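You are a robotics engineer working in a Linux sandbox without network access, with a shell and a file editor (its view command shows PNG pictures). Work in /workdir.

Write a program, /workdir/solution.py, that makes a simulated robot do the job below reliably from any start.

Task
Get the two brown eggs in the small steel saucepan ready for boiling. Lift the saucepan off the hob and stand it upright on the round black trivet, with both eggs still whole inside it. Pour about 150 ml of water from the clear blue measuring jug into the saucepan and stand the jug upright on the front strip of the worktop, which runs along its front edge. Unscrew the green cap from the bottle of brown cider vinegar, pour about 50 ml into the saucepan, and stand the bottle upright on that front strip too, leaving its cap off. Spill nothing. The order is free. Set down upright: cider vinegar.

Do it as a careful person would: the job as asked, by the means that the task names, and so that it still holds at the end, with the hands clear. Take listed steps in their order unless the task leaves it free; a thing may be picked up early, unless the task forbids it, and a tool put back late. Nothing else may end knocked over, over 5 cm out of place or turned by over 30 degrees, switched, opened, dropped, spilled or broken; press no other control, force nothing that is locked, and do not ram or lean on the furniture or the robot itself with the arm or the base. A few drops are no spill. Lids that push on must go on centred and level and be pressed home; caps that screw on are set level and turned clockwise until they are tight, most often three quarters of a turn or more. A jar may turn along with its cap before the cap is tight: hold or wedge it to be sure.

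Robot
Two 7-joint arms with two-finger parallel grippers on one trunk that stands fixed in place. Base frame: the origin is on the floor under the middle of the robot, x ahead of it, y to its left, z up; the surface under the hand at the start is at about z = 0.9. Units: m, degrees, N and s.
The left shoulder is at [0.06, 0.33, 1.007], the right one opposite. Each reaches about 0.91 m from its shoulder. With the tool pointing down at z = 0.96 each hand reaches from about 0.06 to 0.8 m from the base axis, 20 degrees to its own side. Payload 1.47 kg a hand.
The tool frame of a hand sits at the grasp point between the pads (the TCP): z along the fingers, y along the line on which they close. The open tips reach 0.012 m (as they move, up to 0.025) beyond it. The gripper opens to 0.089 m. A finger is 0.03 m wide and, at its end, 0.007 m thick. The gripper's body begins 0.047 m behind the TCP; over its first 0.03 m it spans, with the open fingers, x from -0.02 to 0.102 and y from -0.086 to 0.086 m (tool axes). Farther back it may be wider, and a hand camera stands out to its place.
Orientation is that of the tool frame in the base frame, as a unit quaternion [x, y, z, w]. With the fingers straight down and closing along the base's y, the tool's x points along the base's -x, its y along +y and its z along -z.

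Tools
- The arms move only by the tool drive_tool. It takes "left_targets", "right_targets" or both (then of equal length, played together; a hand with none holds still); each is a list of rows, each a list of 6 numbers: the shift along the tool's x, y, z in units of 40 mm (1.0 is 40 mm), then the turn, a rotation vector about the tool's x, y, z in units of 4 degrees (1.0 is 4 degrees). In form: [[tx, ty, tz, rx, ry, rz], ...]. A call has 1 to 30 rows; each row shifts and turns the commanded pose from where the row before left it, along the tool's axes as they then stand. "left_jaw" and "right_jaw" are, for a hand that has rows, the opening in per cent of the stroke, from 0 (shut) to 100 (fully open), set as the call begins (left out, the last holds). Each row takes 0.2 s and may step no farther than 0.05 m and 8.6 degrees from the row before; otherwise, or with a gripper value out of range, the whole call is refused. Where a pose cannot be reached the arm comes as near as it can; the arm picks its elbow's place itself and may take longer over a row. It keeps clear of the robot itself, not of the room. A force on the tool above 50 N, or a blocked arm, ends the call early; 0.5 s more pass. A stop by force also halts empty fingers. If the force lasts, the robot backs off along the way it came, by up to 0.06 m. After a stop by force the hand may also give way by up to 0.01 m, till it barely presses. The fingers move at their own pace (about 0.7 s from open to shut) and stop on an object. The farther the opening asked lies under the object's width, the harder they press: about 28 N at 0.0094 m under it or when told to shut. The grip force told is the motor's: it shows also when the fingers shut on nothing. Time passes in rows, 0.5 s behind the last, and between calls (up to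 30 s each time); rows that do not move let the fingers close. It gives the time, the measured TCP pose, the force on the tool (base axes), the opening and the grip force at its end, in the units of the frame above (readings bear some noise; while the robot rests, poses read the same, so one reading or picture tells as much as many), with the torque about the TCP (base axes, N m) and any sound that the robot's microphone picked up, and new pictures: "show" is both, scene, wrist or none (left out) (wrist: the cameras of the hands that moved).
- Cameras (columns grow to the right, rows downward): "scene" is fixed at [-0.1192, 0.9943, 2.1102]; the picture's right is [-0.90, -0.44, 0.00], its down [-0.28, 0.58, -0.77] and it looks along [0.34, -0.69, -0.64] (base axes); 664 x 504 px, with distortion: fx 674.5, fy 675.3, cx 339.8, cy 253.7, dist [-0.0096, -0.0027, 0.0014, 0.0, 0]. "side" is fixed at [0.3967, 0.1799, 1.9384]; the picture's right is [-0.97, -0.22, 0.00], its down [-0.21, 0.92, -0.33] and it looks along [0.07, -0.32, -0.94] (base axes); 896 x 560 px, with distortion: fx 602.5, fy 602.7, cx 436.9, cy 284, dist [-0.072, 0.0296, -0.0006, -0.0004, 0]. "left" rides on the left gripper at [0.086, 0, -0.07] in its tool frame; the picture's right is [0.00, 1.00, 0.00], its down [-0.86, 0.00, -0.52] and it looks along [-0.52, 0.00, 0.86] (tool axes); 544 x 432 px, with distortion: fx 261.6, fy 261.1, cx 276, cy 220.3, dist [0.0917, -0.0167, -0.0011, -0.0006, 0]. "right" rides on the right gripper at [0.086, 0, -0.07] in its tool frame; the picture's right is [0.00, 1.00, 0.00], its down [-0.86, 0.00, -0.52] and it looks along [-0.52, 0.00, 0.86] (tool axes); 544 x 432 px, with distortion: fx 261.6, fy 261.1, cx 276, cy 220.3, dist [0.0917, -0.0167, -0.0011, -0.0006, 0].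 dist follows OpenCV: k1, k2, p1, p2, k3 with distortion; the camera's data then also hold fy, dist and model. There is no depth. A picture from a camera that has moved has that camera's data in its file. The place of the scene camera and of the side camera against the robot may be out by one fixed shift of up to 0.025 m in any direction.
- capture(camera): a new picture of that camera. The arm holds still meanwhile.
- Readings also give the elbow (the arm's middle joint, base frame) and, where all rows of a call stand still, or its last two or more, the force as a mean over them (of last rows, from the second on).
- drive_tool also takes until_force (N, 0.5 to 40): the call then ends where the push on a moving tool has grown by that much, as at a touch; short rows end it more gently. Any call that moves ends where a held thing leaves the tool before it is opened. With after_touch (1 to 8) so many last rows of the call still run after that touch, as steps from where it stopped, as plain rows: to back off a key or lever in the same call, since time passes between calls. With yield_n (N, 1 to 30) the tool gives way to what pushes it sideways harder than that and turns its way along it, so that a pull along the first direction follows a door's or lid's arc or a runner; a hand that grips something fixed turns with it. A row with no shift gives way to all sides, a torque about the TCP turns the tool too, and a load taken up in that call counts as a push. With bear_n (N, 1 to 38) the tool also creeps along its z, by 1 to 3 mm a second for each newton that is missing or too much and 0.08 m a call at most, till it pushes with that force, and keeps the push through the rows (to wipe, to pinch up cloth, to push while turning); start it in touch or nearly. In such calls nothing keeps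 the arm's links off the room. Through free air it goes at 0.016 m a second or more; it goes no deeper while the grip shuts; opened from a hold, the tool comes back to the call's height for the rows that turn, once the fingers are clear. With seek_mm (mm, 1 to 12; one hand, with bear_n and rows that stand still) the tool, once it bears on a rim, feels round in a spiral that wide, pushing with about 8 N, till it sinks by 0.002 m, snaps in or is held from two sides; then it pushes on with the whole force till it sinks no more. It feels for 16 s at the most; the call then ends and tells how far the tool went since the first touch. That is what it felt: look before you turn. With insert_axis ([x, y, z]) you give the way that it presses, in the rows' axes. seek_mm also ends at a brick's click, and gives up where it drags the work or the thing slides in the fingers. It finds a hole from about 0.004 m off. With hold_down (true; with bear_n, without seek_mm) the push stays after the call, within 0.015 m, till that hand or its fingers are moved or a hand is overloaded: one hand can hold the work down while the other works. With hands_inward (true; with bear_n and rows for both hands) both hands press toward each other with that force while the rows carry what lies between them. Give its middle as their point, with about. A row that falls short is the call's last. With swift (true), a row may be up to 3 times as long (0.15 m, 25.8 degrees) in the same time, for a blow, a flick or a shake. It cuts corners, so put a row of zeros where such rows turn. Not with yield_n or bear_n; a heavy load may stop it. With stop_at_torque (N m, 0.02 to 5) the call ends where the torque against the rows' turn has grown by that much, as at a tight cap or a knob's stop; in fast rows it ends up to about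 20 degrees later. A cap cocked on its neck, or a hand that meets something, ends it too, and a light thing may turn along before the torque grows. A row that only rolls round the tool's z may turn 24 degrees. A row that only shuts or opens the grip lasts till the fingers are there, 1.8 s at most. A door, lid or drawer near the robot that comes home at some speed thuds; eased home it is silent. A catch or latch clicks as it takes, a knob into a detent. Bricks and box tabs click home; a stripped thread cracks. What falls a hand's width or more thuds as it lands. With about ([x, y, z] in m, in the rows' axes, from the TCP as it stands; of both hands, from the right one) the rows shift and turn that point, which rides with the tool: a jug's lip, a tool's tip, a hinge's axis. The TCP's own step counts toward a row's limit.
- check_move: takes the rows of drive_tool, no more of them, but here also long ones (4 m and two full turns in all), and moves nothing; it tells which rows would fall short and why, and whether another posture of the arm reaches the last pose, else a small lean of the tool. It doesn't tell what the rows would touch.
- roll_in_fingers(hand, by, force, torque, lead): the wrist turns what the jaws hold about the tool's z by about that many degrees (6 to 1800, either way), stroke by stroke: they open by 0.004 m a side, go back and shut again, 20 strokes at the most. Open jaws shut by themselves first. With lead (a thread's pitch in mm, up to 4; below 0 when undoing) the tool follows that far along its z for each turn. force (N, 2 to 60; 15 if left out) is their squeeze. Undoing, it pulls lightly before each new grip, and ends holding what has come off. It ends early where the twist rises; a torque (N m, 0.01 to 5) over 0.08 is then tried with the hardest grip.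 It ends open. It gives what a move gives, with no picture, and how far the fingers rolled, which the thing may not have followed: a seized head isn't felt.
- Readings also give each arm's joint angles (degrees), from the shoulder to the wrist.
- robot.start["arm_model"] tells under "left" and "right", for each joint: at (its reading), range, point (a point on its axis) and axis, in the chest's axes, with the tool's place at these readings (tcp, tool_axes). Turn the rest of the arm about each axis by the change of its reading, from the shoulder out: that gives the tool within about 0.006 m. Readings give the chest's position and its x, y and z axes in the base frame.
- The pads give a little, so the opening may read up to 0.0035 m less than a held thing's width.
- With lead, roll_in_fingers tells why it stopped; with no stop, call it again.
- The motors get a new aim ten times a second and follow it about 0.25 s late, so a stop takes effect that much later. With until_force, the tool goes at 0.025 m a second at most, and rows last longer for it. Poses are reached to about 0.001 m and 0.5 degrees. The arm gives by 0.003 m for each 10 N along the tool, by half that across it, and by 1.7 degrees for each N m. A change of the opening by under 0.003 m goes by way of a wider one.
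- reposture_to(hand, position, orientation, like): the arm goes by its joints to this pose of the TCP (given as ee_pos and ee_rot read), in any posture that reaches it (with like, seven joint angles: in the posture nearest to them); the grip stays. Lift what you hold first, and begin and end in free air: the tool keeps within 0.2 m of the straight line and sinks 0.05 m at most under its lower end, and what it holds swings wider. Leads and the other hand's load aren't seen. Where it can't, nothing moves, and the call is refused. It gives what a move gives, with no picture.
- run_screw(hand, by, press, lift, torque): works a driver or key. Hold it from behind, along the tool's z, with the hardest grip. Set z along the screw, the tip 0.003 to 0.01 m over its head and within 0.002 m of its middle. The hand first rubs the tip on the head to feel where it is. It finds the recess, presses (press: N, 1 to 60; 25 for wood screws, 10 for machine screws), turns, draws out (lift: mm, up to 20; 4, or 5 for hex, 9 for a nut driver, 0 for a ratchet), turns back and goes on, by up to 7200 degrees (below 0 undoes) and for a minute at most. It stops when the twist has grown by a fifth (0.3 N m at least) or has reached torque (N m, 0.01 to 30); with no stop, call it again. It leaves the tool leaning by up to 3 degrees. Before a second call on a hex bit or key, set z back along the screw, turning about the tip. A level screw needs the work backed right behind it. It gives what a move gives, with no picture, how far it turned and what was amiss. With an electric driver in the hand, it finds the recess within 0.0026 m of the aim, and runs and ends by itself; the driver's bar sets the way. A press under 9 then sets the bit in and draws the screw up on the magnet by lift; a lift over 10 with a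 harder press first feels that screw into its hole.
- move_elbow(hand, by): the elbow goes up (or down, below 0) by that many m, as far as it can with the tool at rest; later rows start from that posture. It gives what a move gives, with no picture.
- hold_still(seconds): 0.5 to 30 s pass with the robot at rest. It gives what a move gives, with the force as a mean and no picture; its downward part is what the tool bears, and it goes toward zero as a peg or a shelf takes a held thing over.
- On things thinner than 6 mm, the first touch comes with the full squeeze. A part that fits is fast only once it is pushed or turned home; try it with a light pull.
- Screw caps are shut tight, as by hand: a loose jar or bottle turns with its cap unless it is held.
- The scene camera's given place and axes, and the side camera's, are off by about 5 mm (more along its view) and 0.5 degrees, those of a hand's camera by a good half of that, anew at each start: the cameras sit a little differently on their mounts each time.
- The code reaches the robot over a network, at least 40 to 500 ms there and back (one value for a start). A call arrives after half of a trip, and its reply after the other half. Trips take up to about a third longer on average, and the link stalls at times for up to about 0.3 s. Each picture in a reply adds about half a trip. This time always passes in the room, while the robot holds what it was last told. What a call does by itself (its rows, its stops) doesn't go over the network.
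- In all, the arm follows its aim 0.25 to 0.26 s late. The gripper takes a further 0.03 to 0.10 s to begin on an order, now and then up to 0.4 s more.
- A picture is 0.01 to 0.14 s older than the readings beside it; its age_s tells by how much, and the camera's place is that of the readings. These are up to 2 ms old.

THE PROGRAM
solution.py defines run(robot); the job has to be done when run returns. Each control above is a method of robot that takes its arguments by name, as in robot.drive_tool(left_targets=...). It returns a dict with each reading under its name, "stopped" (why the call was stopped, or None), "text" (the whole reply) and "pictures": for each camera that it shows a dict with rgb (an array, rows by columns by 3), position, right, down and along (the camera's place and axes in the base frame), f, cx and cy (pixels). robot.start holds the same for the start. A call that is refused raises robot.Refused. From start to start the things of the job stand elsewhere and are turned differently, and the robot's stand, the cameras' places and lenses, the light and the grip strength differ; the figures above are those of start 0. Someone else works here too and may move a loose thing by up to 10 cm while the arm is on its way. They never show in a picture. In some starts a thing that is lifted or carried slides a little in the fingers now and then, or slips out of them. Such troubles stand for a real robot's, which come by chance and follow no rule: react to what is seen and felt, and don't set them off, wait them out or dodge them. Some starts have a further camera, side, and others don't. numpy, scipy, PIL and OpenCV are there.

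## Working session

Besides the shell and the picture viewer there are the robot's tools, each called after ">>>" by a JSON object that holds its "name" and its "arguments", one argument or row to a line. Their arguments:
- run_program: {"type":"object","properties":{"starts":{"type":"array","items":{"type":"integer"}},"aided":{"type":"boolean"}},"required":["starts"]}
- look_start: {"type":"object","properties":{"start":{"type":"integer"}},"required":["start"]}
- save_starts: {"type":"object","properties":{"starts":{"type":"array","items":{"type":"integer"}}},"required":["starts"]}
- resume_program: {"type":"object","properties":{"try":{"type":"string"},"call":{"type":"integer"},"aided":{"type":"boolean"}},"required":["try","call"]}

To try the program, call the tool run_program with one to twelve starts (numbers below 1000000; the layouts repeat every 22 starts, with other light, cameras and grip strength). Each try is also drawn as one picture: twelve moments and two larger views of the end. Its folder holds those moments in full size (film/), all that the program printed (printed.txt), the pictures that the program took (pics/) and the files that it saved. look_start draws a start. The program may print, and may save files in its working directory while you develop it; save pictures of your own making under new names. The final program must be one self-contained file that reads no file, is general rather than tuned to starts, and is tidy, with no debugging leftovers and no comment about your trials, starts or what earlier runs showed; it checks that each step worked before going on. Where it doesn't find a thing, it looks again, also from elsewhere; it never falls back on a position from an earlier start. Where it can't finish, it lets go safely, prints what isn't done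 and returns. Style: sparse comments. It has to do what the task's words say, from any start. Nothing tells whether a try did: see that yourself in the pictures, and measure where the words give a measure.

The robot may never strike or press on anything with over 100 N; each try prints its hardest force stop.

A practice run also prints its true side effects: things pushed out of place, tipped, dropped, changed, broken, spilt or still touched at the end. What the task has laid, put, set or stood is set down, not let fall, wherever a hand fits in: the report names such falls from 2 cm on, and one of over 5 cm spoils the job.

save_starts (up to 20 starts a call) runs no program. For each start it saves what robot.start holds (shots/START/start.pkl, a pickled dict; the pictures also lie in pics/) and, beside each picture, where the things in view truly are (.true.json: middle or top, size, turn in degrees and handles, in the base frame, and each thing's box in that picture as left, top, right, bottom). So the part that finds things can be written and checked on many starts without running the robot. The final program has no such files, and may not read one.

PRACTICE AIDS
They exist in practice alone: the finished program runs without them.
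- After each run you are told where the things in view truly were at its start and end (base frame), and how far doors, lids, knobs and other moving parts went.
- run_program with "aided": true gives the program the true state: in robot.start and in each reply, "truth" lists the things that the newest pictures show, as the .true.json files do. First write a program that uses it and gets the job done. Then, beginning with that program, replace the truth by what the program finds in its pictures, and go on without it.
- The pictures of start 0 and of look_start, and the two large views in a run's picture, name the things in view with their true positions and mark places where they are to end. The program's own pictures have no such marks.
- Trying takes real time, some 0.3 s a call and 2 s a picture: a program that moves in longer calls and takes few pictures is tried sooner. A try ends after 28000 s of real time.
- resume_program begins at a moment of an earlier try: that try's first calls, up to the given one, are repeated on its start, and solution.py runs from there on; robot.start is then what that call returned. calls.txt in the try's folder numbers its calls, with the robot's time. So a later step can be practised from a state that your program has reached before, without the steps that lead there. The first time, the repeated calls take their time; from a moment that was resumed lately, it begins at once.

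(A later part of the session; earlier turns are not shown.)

```bash
cd /workdir && awk 'length > 120 {print FILENAME": "FNR}' src/*.py; cat par.sh; wc -l runs/013_start709/calls.txt
```

```text
src/aided.py: 3
src/aided.py: 11
src/dev.py: 13
src/dev.py: 15
src/dev.py: 16
src/dev.py: 17
src/dev.py: 21
src/dev.py: 40
src/faults.py: 3
src/faults.py: 5
src/faults.py: 70
src/faults.py: 93
src/faults.py: 94
#!/bin/sh
# par.sh script args... : split args over two processes
export OMP_NUM_THREADS=1 OPENBLAS_NUM_THREADS=1
s=$1; shift; a=""; b=""; i=0
for x in "$@"; do if [ $((i%2)) = 0 ]; then a="$a $x"; else b="$b $x"; fi; i=$((i+1)); done
python3 $s $a > tmp/a.txt 2>&1 &
python3 $s $b > tmp/b.txt 2>&1; wait; cat tmp/a.txt tmp/b.txt
306 runs/013_start709/calls.txt
```

```bash
cd /workdir && cut -c1-150 runs/013_start709/calls.txt | awk 'NR>150' | head -170
```

```text
151 830.5 s drive_tool
152 841.4 s hold_still
153 843.9 s drive_tool
154 848.8 s hold_still
155 851.7 s drive_tool
156 862.6 s hold_still
157 865.0 s drive_tool
158 869.9 s hold_still
159 872.8 s drive_tool
160 883.6 s hold_still
161 886.1 s drive_tool
162 891.0 s hold_still
163 906.8 s hold_still
164 937.7 s hold_still
165 968.6 s hold_still
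166 971.0 s drive_tool
167 975.9 s hold_still
168 978.4 s drive_tool
169 983.2 s hold_still
170 999.1 s hold_still
171 1030.0 s hold_still
172 1060.9 s hold_still
173 1063.6 s drive_tool
174 1068.9 s hold_still
175 1071.4 s drive_tool
176 1076.2 s hold_still
177 1092.1 s hold_still
178 1123.0 s hold_still
179 1153.8 s hold_still
180 1156.3 s drive_tool
181 1159.7 s hold_still
182 1162.2 s drive_tool
183 1167.0 s hold_still
184 1182.9 s hold_still
185 1213.8 s hold_still
186 1244.7 s hold_still
187 1247.2 s drive_tool
188 1250.2 s hold_still
189 1252.7 s drive_tool
190 1257.6 s hold_still
191 1273.5 s hold_still
192 1304.3 s hold_still
193 1335.3 s hold_still
194 1337.5 s drive_tool
195 1340.4 s hold_still
196 1342.9 s drive_tool
197 1347.8 s hold_still
198 1363.6 s hold_still
199 1394.5 s hold_still
200 1425.3 s hold_still
201 1427.6 s drive_tool
202 1430.3 s hold_still
203 1432.8 s drive_tool
204 1437.7 s hold_still
205 1453.6 s hold_still
206 1484.4 s hold_still
207 1515.3 s hold_still
208 1517.9 s drive_tool
209 1521.0 s hold_still
210 1523.5 s drive_tool
211 1528.5 s hold_still
212 1544.3 s hold_still
213 1575.2 s hold_still
214 1606.1 s hold_still
215 1608.5 s drive_tool
216 1611.4 s hold_still
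217 1613.9 s drive_tool
218 1618.8 s hold_still
219 1634.7 s hold_still
220 1665.5 s hold_still
221 1696.4 s hold_still
222 1699.1 s drive_tool
223 1701.9 s hold_still
224 1704.5 s drive_tool
225 1709.5 s hold_still
226 1725.3 s hold_still
227 1756.2 s hold_still
228 1787.1 s hold_still
229 1789.6 s drive_tool
230 1792.2 s hold_still
231 1794.7 s drive_tool
232 1799.6 s hold_still
233 1815.5 s hold_still
234 1846.3 s hold_still
235 1877.2 s hold_still
236 1879.6 s drive_tool
237 1881.6 s hold_still
238 1884.1 s drive_tool
239 1889.0 s hold_still
240 1904.8 s hold_still
241 1935.7 s hold_still
242 1966.5 s hold_still
243 1968.8 s drive_tool
244 1971.3 s hold_still
245 1973.8 s drive_tool
246 1978.6 s hold_still
247 1994.5 s hold_still
248 2025.3 s hold_still
249 2056.2 s hold_still
250 2058.7 s drive_tool
251 2061.3 s hold_still
252 2063.8 s drive_tool
253 2068.7 s hold_still
254 2084.5 s hold_still
255 2115.4 s hold_still
256 2146.2 s hold_still
257 2148.9 s drive_tool
258 2151.0 s hold_still
259 2153.5 s drive_tool
260 2158.4 s hold_still
261 2174.2 s hold_still
262 2205.1 s hold_still
263 2236.1 s hold_still
264 2238.8 s drive_tool
265 2240.5 s hold_still
266 2242.9 s drive_tool
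267 2247.8 s hold_still
268 2263.7 s hold_still
269 2294.5 s hold_still
270 2325.4 s hold_still
271 2327.7 s drive_tool
272 2330.3 s hold_still
273 2332.7 s drive_tool
274 2337.7 s hold_still
275 2353.5 s hold_still
276 2384.4 s hold_still
277 2415.2 s hold_still
278 2417.7 s drive_tool
279 2420.6 s hold_still
280 2423.1 s drive_tool
281 2427.9 s hold_still
282 2443.8 s hold_still
283 2474.6 s hold_still
284 2505.6 s hold_still
285 2511.3 s drive_tool
286 2527.1 s hold_still
287 2531.5 s drive_tool
288 2534.7 s drive_tool
289 2536.0 s drive_tool
290 2538.1 s drive_tool
291 2539.7 s drive_tool
292 2540.1 s capture
293 2544.3 s drive_tool
294 2545.8 s move_elbow
295 2547.7 s drive_tool
296 2548.1 s capture
297 2550.2 s drive_tool
298 2550.6 s capture
299 2553.2 s drive_tool
300 2553.6 s capture
301 2555.7 s drive_tool
302 2556.0 s capture
303 2564.7 s drive_tool
304 2566.1 s move_elbow
305 2568.3 s drive_tool
306 2569.4 s move_elbow
```

```bash
cd /workdir && cat src/job.py
```

```text
# ---------------------------------------------------------------- holds and paths

OUTLINES = {
    "pan": np.vstack([ring(PAN_RADIUS, 0, 24), pan_handle(np.linspace(0.09, PAN_LENGTH, 8)) - 0.008 * UP]),
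    "jug": np.vstack([lathe(((0, JUG_FOOT), (JUG_HEIGHT, JUG_RADIUS)), 9),
                      [[-JUG_SPOUT, 0, JUG_HEIGHT], [-0.064, 0, 0.125], [0.1, 0, 0.025], [0.075, 0, 0.02]]]),
    "bottle": lathe(BOTTLE_PROFILE, 14),
    "cap": ring(CAP_RADIUS, 0)}

# A hold on a thing whose frame is turned by yaw: the tool's pose in that frame, the opening to come
# with (per cent), the width once shut, and the way out as shifts in that frame.
Grip = namedtuple("Grip", "name yaw tool jaw width exit")

# A vessel pours along its -x. The lip stands back from the pan's middle, first upright and then tipped.
# Up to dry_tilt nothing flows; beyond it well under flow ml for each degree.
Vessel = namedtuple("Vessel", "liquid amount lip back most_turn dry_tilt last_tilt flow weighings")
VESSELS = {"jug": Vessel("water", 150, (-JUG_SPOUT, 0, JUG_HEIGHT), (0.11, 0.025), 160, 54, 82, 18, 1),
           "bottle": Vessel("vinegar", 50, (-0.012, 0, BOTTLE_HEIGHT), (0.13, 0.02), 95, 75, 92, 45, 2)}
NEWTON_PER_ML = 0.00981
LEAST_WEIGHT = 1.2
CARRY_MARGIN = 0.03
AWKWARD = 5.5


def pan_grip():
    """The handle's tail bears on the gripper's body, which keeps the pan level."""
    return Grip("pan", 0, shift(*pan_handle(0.11)) @ pointing(180, 47.5), 50, 0.026, [0.045 * UP, 0.1 * UP])


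def jug_top_grip(side):
    """From above, with one finger inside the wall and one outside the handle."""
    tool = shift(0.078, 0, 0.108) @ turn("y", 4.7) @ pointing(90 * side, 90)
    return Grip("jug", 0, tool, 80, 0.05, [-0.07 * tool[:3, 2], -0.13 * tool[:3, 2] - (0.03, 0, 0)])


def jug_side_grip(side):
    """From the side, with one finger through the handle."""
    back = -0.07 * way(90 * side)
    return Grip("jug", 0, shift(0.095, 0, 0.08) @ pointing(90 * side, 10), 36, 0.01, [back, back + 0.14 * UP])


def bottle_grip(heading, side):
    back = -0.09 * way(90 * side)
    return Grip("bottle", heading - 90 * side, shift(z=0.09) @ pointing(90 * side, 10), 100, 0.064,
                [back, back + 0.15 * UP])


def cap_grip(heading):
    return Grip("cap", heading, shift(z=CAP_HEIGHT + 0.005) @ pointing(0, 90), 55, 0.031, [0.03 * UP, 0.07 * UP])


def way_out(grip, foot):
    """The tool's poses from its hold on a thing that stands at foot to the pose from which it looks."""
    return [foot @ shift(*step) @ grip.tool for step in [0 * UP, *grip.exit]]


def low_path(room, name, start, end, keys=7):
    """Poses that take an upright thing from over start to over end, as low as is safe."""
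    line = np.array([between(start, end, part) for part in np.linspace(0, 1, 4 * keys - 3)])
    lift = room.lift_needed(carried(line, OUTLINES[name]), (name,), CARRY_MARGIN)
    return [raised(line[i], lift[max(i - 3, 0):i + 4].max()) for i in range(0, len(line), 4)]


def tipped(room, grip, heading, tilt):
    """The pose of a held vessel that is tipped toward the pan along the heading."""
    vessel = VESSELS[grip.name]
    lip = room.things["pan"][:3, 3] - way(heading) * np.interp(tilt, (10, vessel.dry_tilt - 5), vessel.back)
    pose = standing(lip, 0, heading + 180) @ turn("y", -tilt) @ shift(*np.negative(vessel.lip))
    hand = carried(pose @ grip.tool, HAND_SPHERES[:, :3]) - (HAND_SPHERES[:, 3:] + 0.008) * UP
    points = np.vstack([carried(pose, OUTLINES[grip.name]), hand])
    return raised(pose, room.lift_needed(points, (grip.name,), np.interp(tilt, (20, 55), (CARRY_MARGIN, 0.018))))


def crowding(room, name, foot, skip=()):
    """A cost for standing a thing close to others; infinite where it would touch them."""
    gap = room.gap_to_things(carried(foot, OUTLINES[name]) * (1, 1, 0), (name, *skip)).min()
    return 4 * np.exp(-gap / 0.04) if gap > 0.02 else np.inf


def height_cost(path):
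    return 15 * (max(pose[2, 3] for pose in path) - WORKTOP)


def best_first(*rankings):
    return sorted((plan for plans in rankings for plan in plans), key=lambda plan: plan.cost)


# ---------------------------------------------------------------- the job

Step = namedtuple("Step", "goal done do")


class Job:
    def __init__(self, robot):
        self.body, self.room = Body(robot), Room()
        self.planner = Planner(self.body, self.room)
        self.eyes = Eyes(self.body, self.room)
        self.holds, self.lifted_from = {}, {}
        self.full, self.poured = {}, set()
        self.dry_tilts = {name: vessel.dry_tilt for name, vessel in VESSELS.items()}
        self.surveyed = False

    def place_of(self, grip):
        return self.room.things[grip.name] @ turn("z", grip.yaw)

    def in_hand(self, hand):
        return self.body.pose(hand) @ np.linalg.inv(self.holds[hand].tool)

    # ---- looking

    def enter_any(self, hand, routes):
        options = [Option(route, 0.2 * rank) for rank, route in enumerate(routes)]
        plans = self.planner.rank(hand, options)
        if not plans:
            self.draw_back()
            plans = self.planner.rank(hand, options)
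        return self.body.enter(plans).option.route

    def draw_back(self):
        """Makes room: each empty hand backs off along its fingers, if that way is clear."""
        for hand in HANDS:
            back = self.body.pose(hand) @ shift(z=-0.08)
            if hand not in self.holds and self.planner.rank(hand, [Option([back])], lead_in=False):
                self.body.go(hand, back, step=0.015)

    def survey(self):
        """Finds everything afresh, from more places while something is missing or after trouble."""
        views = []
        for count, (x, y, z) in enumerate(((0.41, 0.22, 1.29), (0.33, 0.4, 1.3), (0.45, 0.14, 1.33))):
            for hand in HANDS:
                places = [shift(x, (y + aside) * SIDE[hand], z) for aside in (0, 0.04, 0.08)]
                routes = [[at @ pointing(0, 59), shift(0.06) @ at @ pointing(0, 35)] for at in places]
                route = self.enter_any(hand, routes)
                views.append(self.eyes.take(hand))
                self.body.follow(hand, route[1:])
                views.append(self.eyes.take(hand))
            if count >= min(self.planner.whim, 2) and not (missing := self.eyes.find_all(views)):
                break
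        else:
            raise Trouble("could not find " + ", ".join(missing))
        self.surveyed = True
        for hand in HANDS:
            self.stand_by(hand)

    def stand_by(self, hand):
        """Puts a hand aside, high up, where its camera sees the trivet."""
        y = self.room.things["trivet"][1, 3]
        self.enter_any(hand, [[shift(x, y + aside * SIDE[hand], 1.27) @ turn("x", -22 * SIDE[hand]) @ pointing(0, 59)]
                              for aside in (0.38, 0.33, 0.45) for x in (0.38, 0.44)])
        self.body.call("move_elbow", hand=hand, by=0.2)

    def locate(self, name, view):
        if not self.eyes.find(name, view):
            raise Trouble(f"lost sight of the {name}")

    def has_moved(self, hand, name):
        """Finds a thing anew with the hand that looks straight at it."""
        before = self.room.things[name]
        self.locate(name, self.eyes.take(hand))
        off, twist = apart(before, self.room.things[name])
        return off > 0.015 or twist > 10

    def watch(self, holder, name):
        """Tells whether the idle hand sees that a thing has moved, and if so notes its new place."""
        self.room.things[self.holds[holder].name] = self.in_hand(holder)
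        view = self.eyes.take(OTHER[holder])
        moved = self.eyes.sees_change(name, view, 0.02)
        if moved:
            self.locate(name, view)
        return moved

    # ---- taking and setting down

    def take(self, name, make_plans):
        """Looks at a thing twice on the way to it, plans anew if it has moved, and closes the hand on it."""
        tolerance = 0.014
        for _ in range(5):
            plan = self.body.enter(make_plans())
            hand, grip = plan.hand, plan.option.grip
            if self.has_moved(hand, name):
                continue
            _, near, far = way_out(grip, self.place_of(grip))
            self.body.go(hand, near, jaw=grip.jaw)
            if tolerance > 0.02 or not self.eyes.sees_change(name, self.eyes.take(hand), tolerance):
                self.close_on(hand, grip, self.place_of(grip))
                if abs(self.body.jaw(hand, 0) - grip.width) > 0.005:
                    raise Trouble(f"missed the {name}")
                return plan
            tolerance += 0.004
            self.body.go(hand, far)
        raise Trouble(f"the {name} does not stay in place")

    def close_on(self, hand, grip, foot):
        grasp, near, _ = way_out(grip, foot)
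        self.body.go_exactly(hand, near)
        self.holds[hand] = grip
        self.body.go(hand, grasp, step=0.01, until_force=6)

    def lift(self, hand):
        name = self.holds[hand].name
        self.lifted_from[hand] = self.room.things[name]
        self.body.go(hand, raised(self.body.pose(hand), CARRY_MARGIN), step=0.006)
        if not self.bears_load(hand):
            del self.lifted_from[hand]
            raise Trouble(f"the {name} did not come up")

    def grasps(self, hand):
        return abs(self.body.width(hand) - self.holds[hand].width) < 0.008

    def bears_load(self, hand):
        return self.body.weigh(hand, 1) > LEAST_WEIGHT and self.grasps(hand)

    def carry(self, hand, end):
        grip = self.holds[hand]
        path = low_path(self.room, grip.name, self.in_hand(hand), end)
        self.body.go(hand, *[pose @ grip.tool for pose in path], step=0.025, swing=6, gentle=True)

    def lower(self, hand, height):
        """Lowers what the hand holds till it stands; tells how far above that height this was."""
        clearance = self.in_hand(hand)[2, 3] - height
        if clearance > CARRY_MARGIN + 0.015:
            self.body.go(hand, raised(self.body.pose(hand), CARRY_MARGIN + 0.005 - clearance), step=0.02, gentle=True)
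        depth = self.in_hand(hand)[2, 3] - height + 0.025
        self.body.follow(hand, [raised(self.body.pose(hand), -depth)], step=0.003, until_force=3.5)
        return self.in_hand(hand)[2, 3] - height

    def set_down(self, hand, foot):
        grip = self.holds[hand]
        above = self.lower(hand, foot[2, 3])
        if not -0.012 < above < CARRY_MARGIN + 0.008:
            raise Trouble(f"the {grip.name} did not come to stand where it should")
        rest = self.in_hand(hand)
        self.room.things[grip.name] = standing(rest[:2, 3], foot[2, 3], yaw_of(rest) * (grip.name in HANDLED))
        self.release(hand)

    def release(self, hand):
        foot, grip = self.in_hand(hand), self.holds[hand]
        self.lifted_from.pop(hand, None)
        self.body.jaw(hand, grip.jaw)
        del self.holds[hand]
        _, near, far = way_out(grip, foot)
        self.body.go(hand, near, step=0.015)
        self.body.go(hand, far)

    def strip_places(self, name, yaw, toward):
        """Free places on the front strip, each with a cost that favours this yaw and this y."""
        places = []
        for depth, y, spin in product((0, -0.035, 0.035), np.arange(-0.68, 0.69, 0.04), range(-120, 121, 40)):
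            foot = standing((self.room.edge + STRIP_MIDDLE + depth, y), WORKTOP, yaw + spin)
            cost = crowding(self.room, name, foot) + 15 * abs(depth) + 4 * abs(y - toward) + abs(spin) / 200
            places.append((cost, foot))
        return sorted((place for place in places if np.isfinite(place[0])), key=lambda place: place[0])

    def plans_to_stand(self, hand, places):
        grip, here, options = self.holds[hand], self.in_hand(hand), []
        for cost, foot in places:
            if apart(here, foot)[1] < 165:
                path = low_path(self.room, grip.name, here, foot)
                route = [pose @ grip.tool for pose in path] + way_out(grip, foot)
                options.append(Option(route, cost + height_cost(path), grip, foot))
        return self.planner.rank(hand, options, (grip.name,), lead_in=False)

    def stand_on_strip(self, hand, toward=None, places=None):
        grip, here = self.holds[hand], self.in_hand(hand)
        places = places or self.strip_places(grip.name, yaw_of(here), here[1, 3] if toward is None else toward)
        plans = []
        for begin in range(0, len(places), 120):
            if not plans or plans[0].cost > places[begin][0] + 3:
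                plans = best_first(plans, self.plans_to_stand(hand, places[begin:begin + 120]))
        if not plans:
            raise Trouble(f"no free place for the {grip.name}")
        self.carry(hand, plans[0].option.aim)
        self.set_down(hand, plans[0].option.aim)
        self.has_moved(hand, grip.name)
        self.stand_by(hand)

    def grips_for(self, name, hand):
        if name == "jug":
            return [grip(side) for grip in (jug_top_grip, jug_side_grip) for side in (1, -1)]
        outward = bearing(self.room.things[name][:3, 3] - self.body.arms[hand].shoulder)
        return [bottle_grip(outward + by, side) for by in range(-75, 76, 15) for side in (1, -1)]

    def plans_to_take(self, name, hand):
        options = [Option(way_out(grip, self.place_of(grip))[::-1], 0, grip) for grip in self.grips_for(name, hand)]
        return self.planner.rank(hand, options, (name,))

    def move_to_strip(self, name, places=None):
        plan = self.take(name, lambda: best_first(*(self.plans_to_take(name, hand) for hand in HANDS)))
        self.lift(plan.hand)
        self.stand_on_strip(plan.hand, places=places)

    def other_places(self, name):
        here, trivet = self.room.things[name][1, 3], self.room.things["trivet"][1, 3]
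        asides, yaws = ([0.25], range(0, 360, 30)) if name in HANDLED else ((0.15, 0.2, 0.3, 0.4, -0.2, -0.3), [0])
        return [standing((self.room.edge + STRIP_MIDDLE, trivet + np.sign(here - trivet) * aside), WORKTOP, yaw)
                for aside, yaw in product(asides, yaws)]

    def make_handy(self, names, make_plans):
        """Where one of these things stands awkwardly for the plans, stands it elsewhere on the strip first."""
        def cost_from(name, foot):
            here, self.room.things[name] = self.room.things[name], foot
            plans = make_plans()
            self.room.things[name] = here
            return plans[0].cost if plans else np.inf

        for name in names:
            as_it_is = cost_from(name, self.room.things[name])
            if as_it_is < AWKWARD:
                return
            places = [(cost_from(name, foot) + crowding(self.room, name, foot), foot)
                      for foot in self.other_places(name)]
            places = [(cost, foot @ turn("z", spin)) for cost, foot in places if cost < as_it_is - 1.5
                      for spin in ([0] if name in HANDLED else range(0, 360, 30))]
            if places:
                self.move_to_strip(name, sorted(places, key=lambda place: place[0]))

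    # ---- the cap

    def cap_on_bottle(self):
        return raised(self.room.things["bottle"], CAP_TOP - CAP_HEIGHT)

    def plans_to_unscrew(self, hand):
        """The hand looks down at the cap from two sides before it closes on it."""
        options = []
        for heading, spin in product(range(0, 360, 30), (100, -100)):
            first, second = (way_out(cap_grip(0), self.cap_on_bottle() @ turn("z", heading + by)) for by in (spin, 0))
            options.append(Option([first[2], second[2], second[0]], 0, cap_grip(heading)))
        return self.planner.rank(hand, options, ("bottle",))

    def plans_to_steady(self):
        return best_first(*(self.plans_to_take("bottle", hand) for hand in HANDS if self.plans_to_unscrew(OTHER[hand])))

    def uncap(self):
        self.make_handy(("bottle", "jug"), self.plans_to_steady)
        holder = self.take("bottle", self.plans_to_steady).hand
        opener = OTHER[holder]
        self.room.things["bottle"] = standing(self.in_hand(holder)[:2, 3], WORKTOP)

        route, _, grip, _ = self.body.enter(self.plans_to_unscrew(opener)).option
        first_view = self.eyes.take(opener)
        self.body.go(opener, route[1], jaw=grip.jaw)
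        if not self.eyes.centre_on_cap([first_view, self.eyes.take(opener)]):
            raise Trouble("could not see the cap")
        self.close_on(opener, grip, self.cap_on_bottle() @ turn("z", grip.yaw))
        self.unscrew(opener)
        self.body.go(opener, raised(self.body.pose(opener), 0.035), step=0.007, until_force=6)
        if not self.grasps(opener):
            raise Trouble("the cap did not come off")
        self.room.capped = False
        self.lifted_from[opener] = self.cap_on_bottle()
        self.release(holder)
        self.stand_by(holder)
        self.stand_on_strip(opener, self.room.things["bottle"][1, 3] + 0.16 * SIDE[opener])

    def unscrew(self, hand):
        for force in (40, 50, 60):
            reply = self.body.call("roll_in_fingers", hand=hand, by=-900, force=force, torque=2.5, lead=-3)
            if "come off" in reply["text"]:
                return
        raise Trouble("the cap does not unscrew")

    # ---- the saucepan

    def on_trivet(self, yaw):
        return standing(self.room.things["trivet"][:2, 3], TRIVET_TOP, yaw)

    def routes_to_trivet(self, start):
        grip, options = pan_grip(), []
        for spin in range(-90, 91, 15):
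            foot = self.on_trivet(180 + spin)
            cost = crowding(self.room, "pan", foot, ("trivet",)) + abs(spin - 15) / 45
            if np.isfinite(cost):
                path = low_path(self.room, "pan", start, foot)
                route = [pose @ grip.tool for pose in path] + way_out(grip, foot)
                options.append(Option(route, cost, grip, 180 + spin))
        return options

    def plans_for_pan(self):
        foot = self.room.things["pan"]
        options = [option._replace(route=way_out(pan_grip(), foot)[::-1] + option.route)
                   for option in self.routes_to_trivet(foot)]
        return best_first(*(self.planner.rank(hand, options, ("pan",)) for hand in HANDS))

    def move_pan(self):
        self.make_handy(("bottle", "jug"), self.plans_for_pan)
        plan = self.take("pan", self.plans_for_pan)
        hand, yaw = plan.hand, plan.option.aim
        self.lift(hand)
        self.watch(hand, "trivet")
        for _ in range(4):
            self.carry(hand, self.on_trivet(yaw))
            if not self.watch(hand, "trivet"):
                break
            plans = self.planner.rank(hand, self.routes_to_trivet(self.in_hand(hand)), ("pan",), lead_in=False)
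            yaw = plans[0].option.aim if plans else yaw
        self.set_down(hand, self.on_trivet(yaw))
        self.has_moved(hand, "pan")
        self.stand_by(hand)

    def pan_is_placed(self):
        return distance(self.room.things["pan"], self.room.things["trivet"]) < 0.03

    # ---- pouring

    def pour_route(self, grip, start, heading):
        tilts = np.linspace(0, VESSELS[grip.name].last_tilt, 6)
        poses = [tipped(self.room, grip, heading, tilt) for tilt in tilts]
        path = low_path(self.room, grip.name, start, poses[0])
        overhang = max(self.room.edge + 0.035 - poses[0][0, 3], 0)
        cost = height_cost(path + poses[:1]) + 2 * distance(start, poses[0]) + 20 * overhang
        return Option([pose @ grip.tool for pose in path + poses], cost, grip, heading)

    def plans_to_pour(self, name):
        rankings = []
        for hand in HANDS:
            options = []
            for grip, heading in product(self.grips_for(name, hand), range(0, 360, 15 if name == "jug" else 20)):
                foot = self.place_of(grip)
                if abs(wrap(heading + 180 - yaw_of(foot))) < VESSELS[name].most_turn:
                    option = self.pour_route(grip, foot, heading)
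                    options.append(option._replace(route=way_out(grip, foot)[::-1] + option.route))
            rankings.append(self.planner.rank(hand, options, (name,)))
        return best_first(*rankings)

    def pour(self, name):
        self.make_handy((name, *VESSELS.keys() - {name}), lambda: self.plans_to_pour(name))
        plan = self.take(name, lambda: self.plans_to_pour(name))
        hand, grip, heading = plan.hand, plan.option.grip, plan.option.aim
        home = self.room.things[name][1, 3]
        self.lift(hand)
        weight = self.weight(hand, 5)
        self.watch(hand, "pan")
        self.carry(hand, tipped(self.room, grip, heading, 0))
        if abs(self.weight(hand, 5) - weight) > 0.4:
            raise Trouble(f"the {name} has slid down in the fingers")
        if name not in self.full:
            self.full[name] = self.weight(hand, 30, VESSELS[name].weighings + 1)
        if self.watch(hand, "pan"):
            raise Trouble("the pan has moved")
        self.dose(hand, heading)
        self.stand_on_strip(hand, home)

    def dose(self, hand, heading):
        """Pours in ever shorter spells, and weighs the vessel after each, till enough has gone into the pan."""
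        name = self.holds[hand].name
        vessel, tilt = VESSELS[name], self.dry_tilts[name]
        try:
            self.tip(hand, heading, tilt, 3)
            while (missing := self.still_to_pour(hand)) > 3:
                if tilt > vessel.last_tilt:
                    raise Trouble(f"not enough {vessel.liquid} comes out")
                self.tip(hand, heading, tilt + min((missing + 5) / vessel.flow, 7), 0.8)
                tilt = self.tilt(hand)
                self.body.rest(min(missing / 4, 10))
                self.dry_tilts[name] = tilt - 3
                self.tip(hand, heading, self.dry_tilts[name], 0.8)
        finally:
            if self.grasps(hand):
                self.tip(hand, heading, 0, 4)
        if self.gone(hand, 15) < vessel.amount - 20:
            raise Trouble(f"too little {vessel.liquid} has gone into the pan")
        self.poured.add(name)
        print(f"Poured {vessel.amount - missing:.0f} ml of {vessel.liquid}.")

    def tilt(self, hand):
        return np.degrees(np.arccos(min(self.in_hand(hand)[2, 2], 1)))

    def tip(self, hand, heading, tilt, swing):
        grip, now = self.holds[hand], self.tilt(hand)
        tilts = np.linspace(now, tilt, int(abs(tilt - now) / 5) + 2)[1:]
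        route = [tipped(self.room, grip, heading, tilt) @ grip.tool for tilt in tilts]
        self.body.go(hand, *route, step=0.02, swing=swing, gentle=True)

    def weight(self, hand, seconds, times=1):
        weights = [self.body.weigh(hand, seconds) for _ in range(times)]
        if min(weights) < LEAST_WEIGHT or np.ptp(weights) > 0.2:
            raise Trouble(f"the {self.holds[hand].name} does not hang freely in the hand")
        return np.mean(weights)

    def gone(self, hand, seconds, times=1):
        """How many ml have left the held vessel."""
        name = self.holds[hand].name
        volume = (self.full[name] - self.weight(hand, seconds, times)) / NEWTON_PER_ML
        if volume < -40:
            raise Trouble(f"the {name} does not hang freely in the hand")
        return volume

    def still_to_pour(self, hand):
        """In ml. The less is missing, the longer the weighing."""
        vessel = VESSELS[self.holds[hand].name]
        for seconds, times, enough in ((4, 1, vessel.amount - 12), (15, 1, 20), (30, vessel.weighings, 0)):
            missing = vessel.amount - self.gone(hand, seconds, times)
            if missing > enough:
                break
        return missing

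    def is_on_strip(self, name):
        return abs(self.room.things[name][0, 3] - self.room.edge - STRIP_MIDDLE) < 0.06

    # ---- all steps

    def steps(self):
        return [
            Step("unscrew the cap", lambda: not self.room.capped, self.uncap),
            Step("stand the saucepan on the trivet", self.pan_is_placed, self.move_pan),
            Step("pour the water", lambda: "jug" in self.poured, lambda: self.pour("jug")),
            Step("stand the jug on the strip", lambda: self.is_on_strip("jug"), lambda: self.move_to_strip("jug")),
            Step("pour the vinegar", lambda: "bottle" in self.poured, lambda: self.pour("bottle")),
            Step("stand the bottle on the strip", lambda: self.is_on_strip("bottle"),
                 lambda: self.move_to_strip("bottle"))]

    def put_away(self, hand):
        """Stands a carried thing on the strip, or the saucepan where it stood before."""
        grip, weight = self.holds[hand], self.body.weigh(hand, 2)
        self.body.go(hand, raised(self.body.pose(hand), 0.015), step=0.006)
        if self.body.weigh(hand, 2) > weight + 0.5:
            # It had slid down in the fingers till it rested on something.
            self.holds[hand] = grip._replace(tool=raised(grip.tool, CARRY_MARGIN))
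        if grip.name == "pan":
            self.carry(hand, self.lifted_from[hand])
            self.set_down(hand, self.lifted_from[hand])
        else:
            self.stand_on_strip(hand)

    def free_hands(self):
        """Sets down whatever is still carried, lets go and backs away."""
        for hand in sorted(self.holds, key=lambda hand: hand in self.lifted_from):
            try:
                if hand in self.lifted_from and self.grasps(hand):
                    self.put_away(hand)
            except Trouble as trouble:
                print(trouble)
                if hand in self.holds and self.grasps(hand):
                    self.lower(hand, WORKTOP)
            if hand in self.holds:
                self.release(hand)

    def open_steps(self):
        return [step for step in self.steps() if not (self.surveyed and step.done())]

    def work(self):
        """Does the open steps; after trouble, and at the end, it looks at everything again. Tells what is left."""
        for _ in range(8):
            try:
                self.free_hands()
                self.survey()
                if not self.open_steps():
                    return []
                while steps := self.open_steps():
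                    steps[0].do()
                    if not steps[0].done():
                        raise Trouble(f"failed to {steps[0].goal}")
            except (Trouble, self.body.robot.Refused) as trouble:
                print("Trying again:", trouble)
                self.planner.whim += 1
        try:
            self.free_hands()
        except (Trouble, self.body.robot.Refused) as trouble:
            print(trouble)
        return [step.goal for step in self.open_steps()] or ["check the result"]


def run(robot):
    undone = Job(robot).work()
    print("Not done: " + "; ".join(undone) if undone else "The eggs are ready for boiling.")
```

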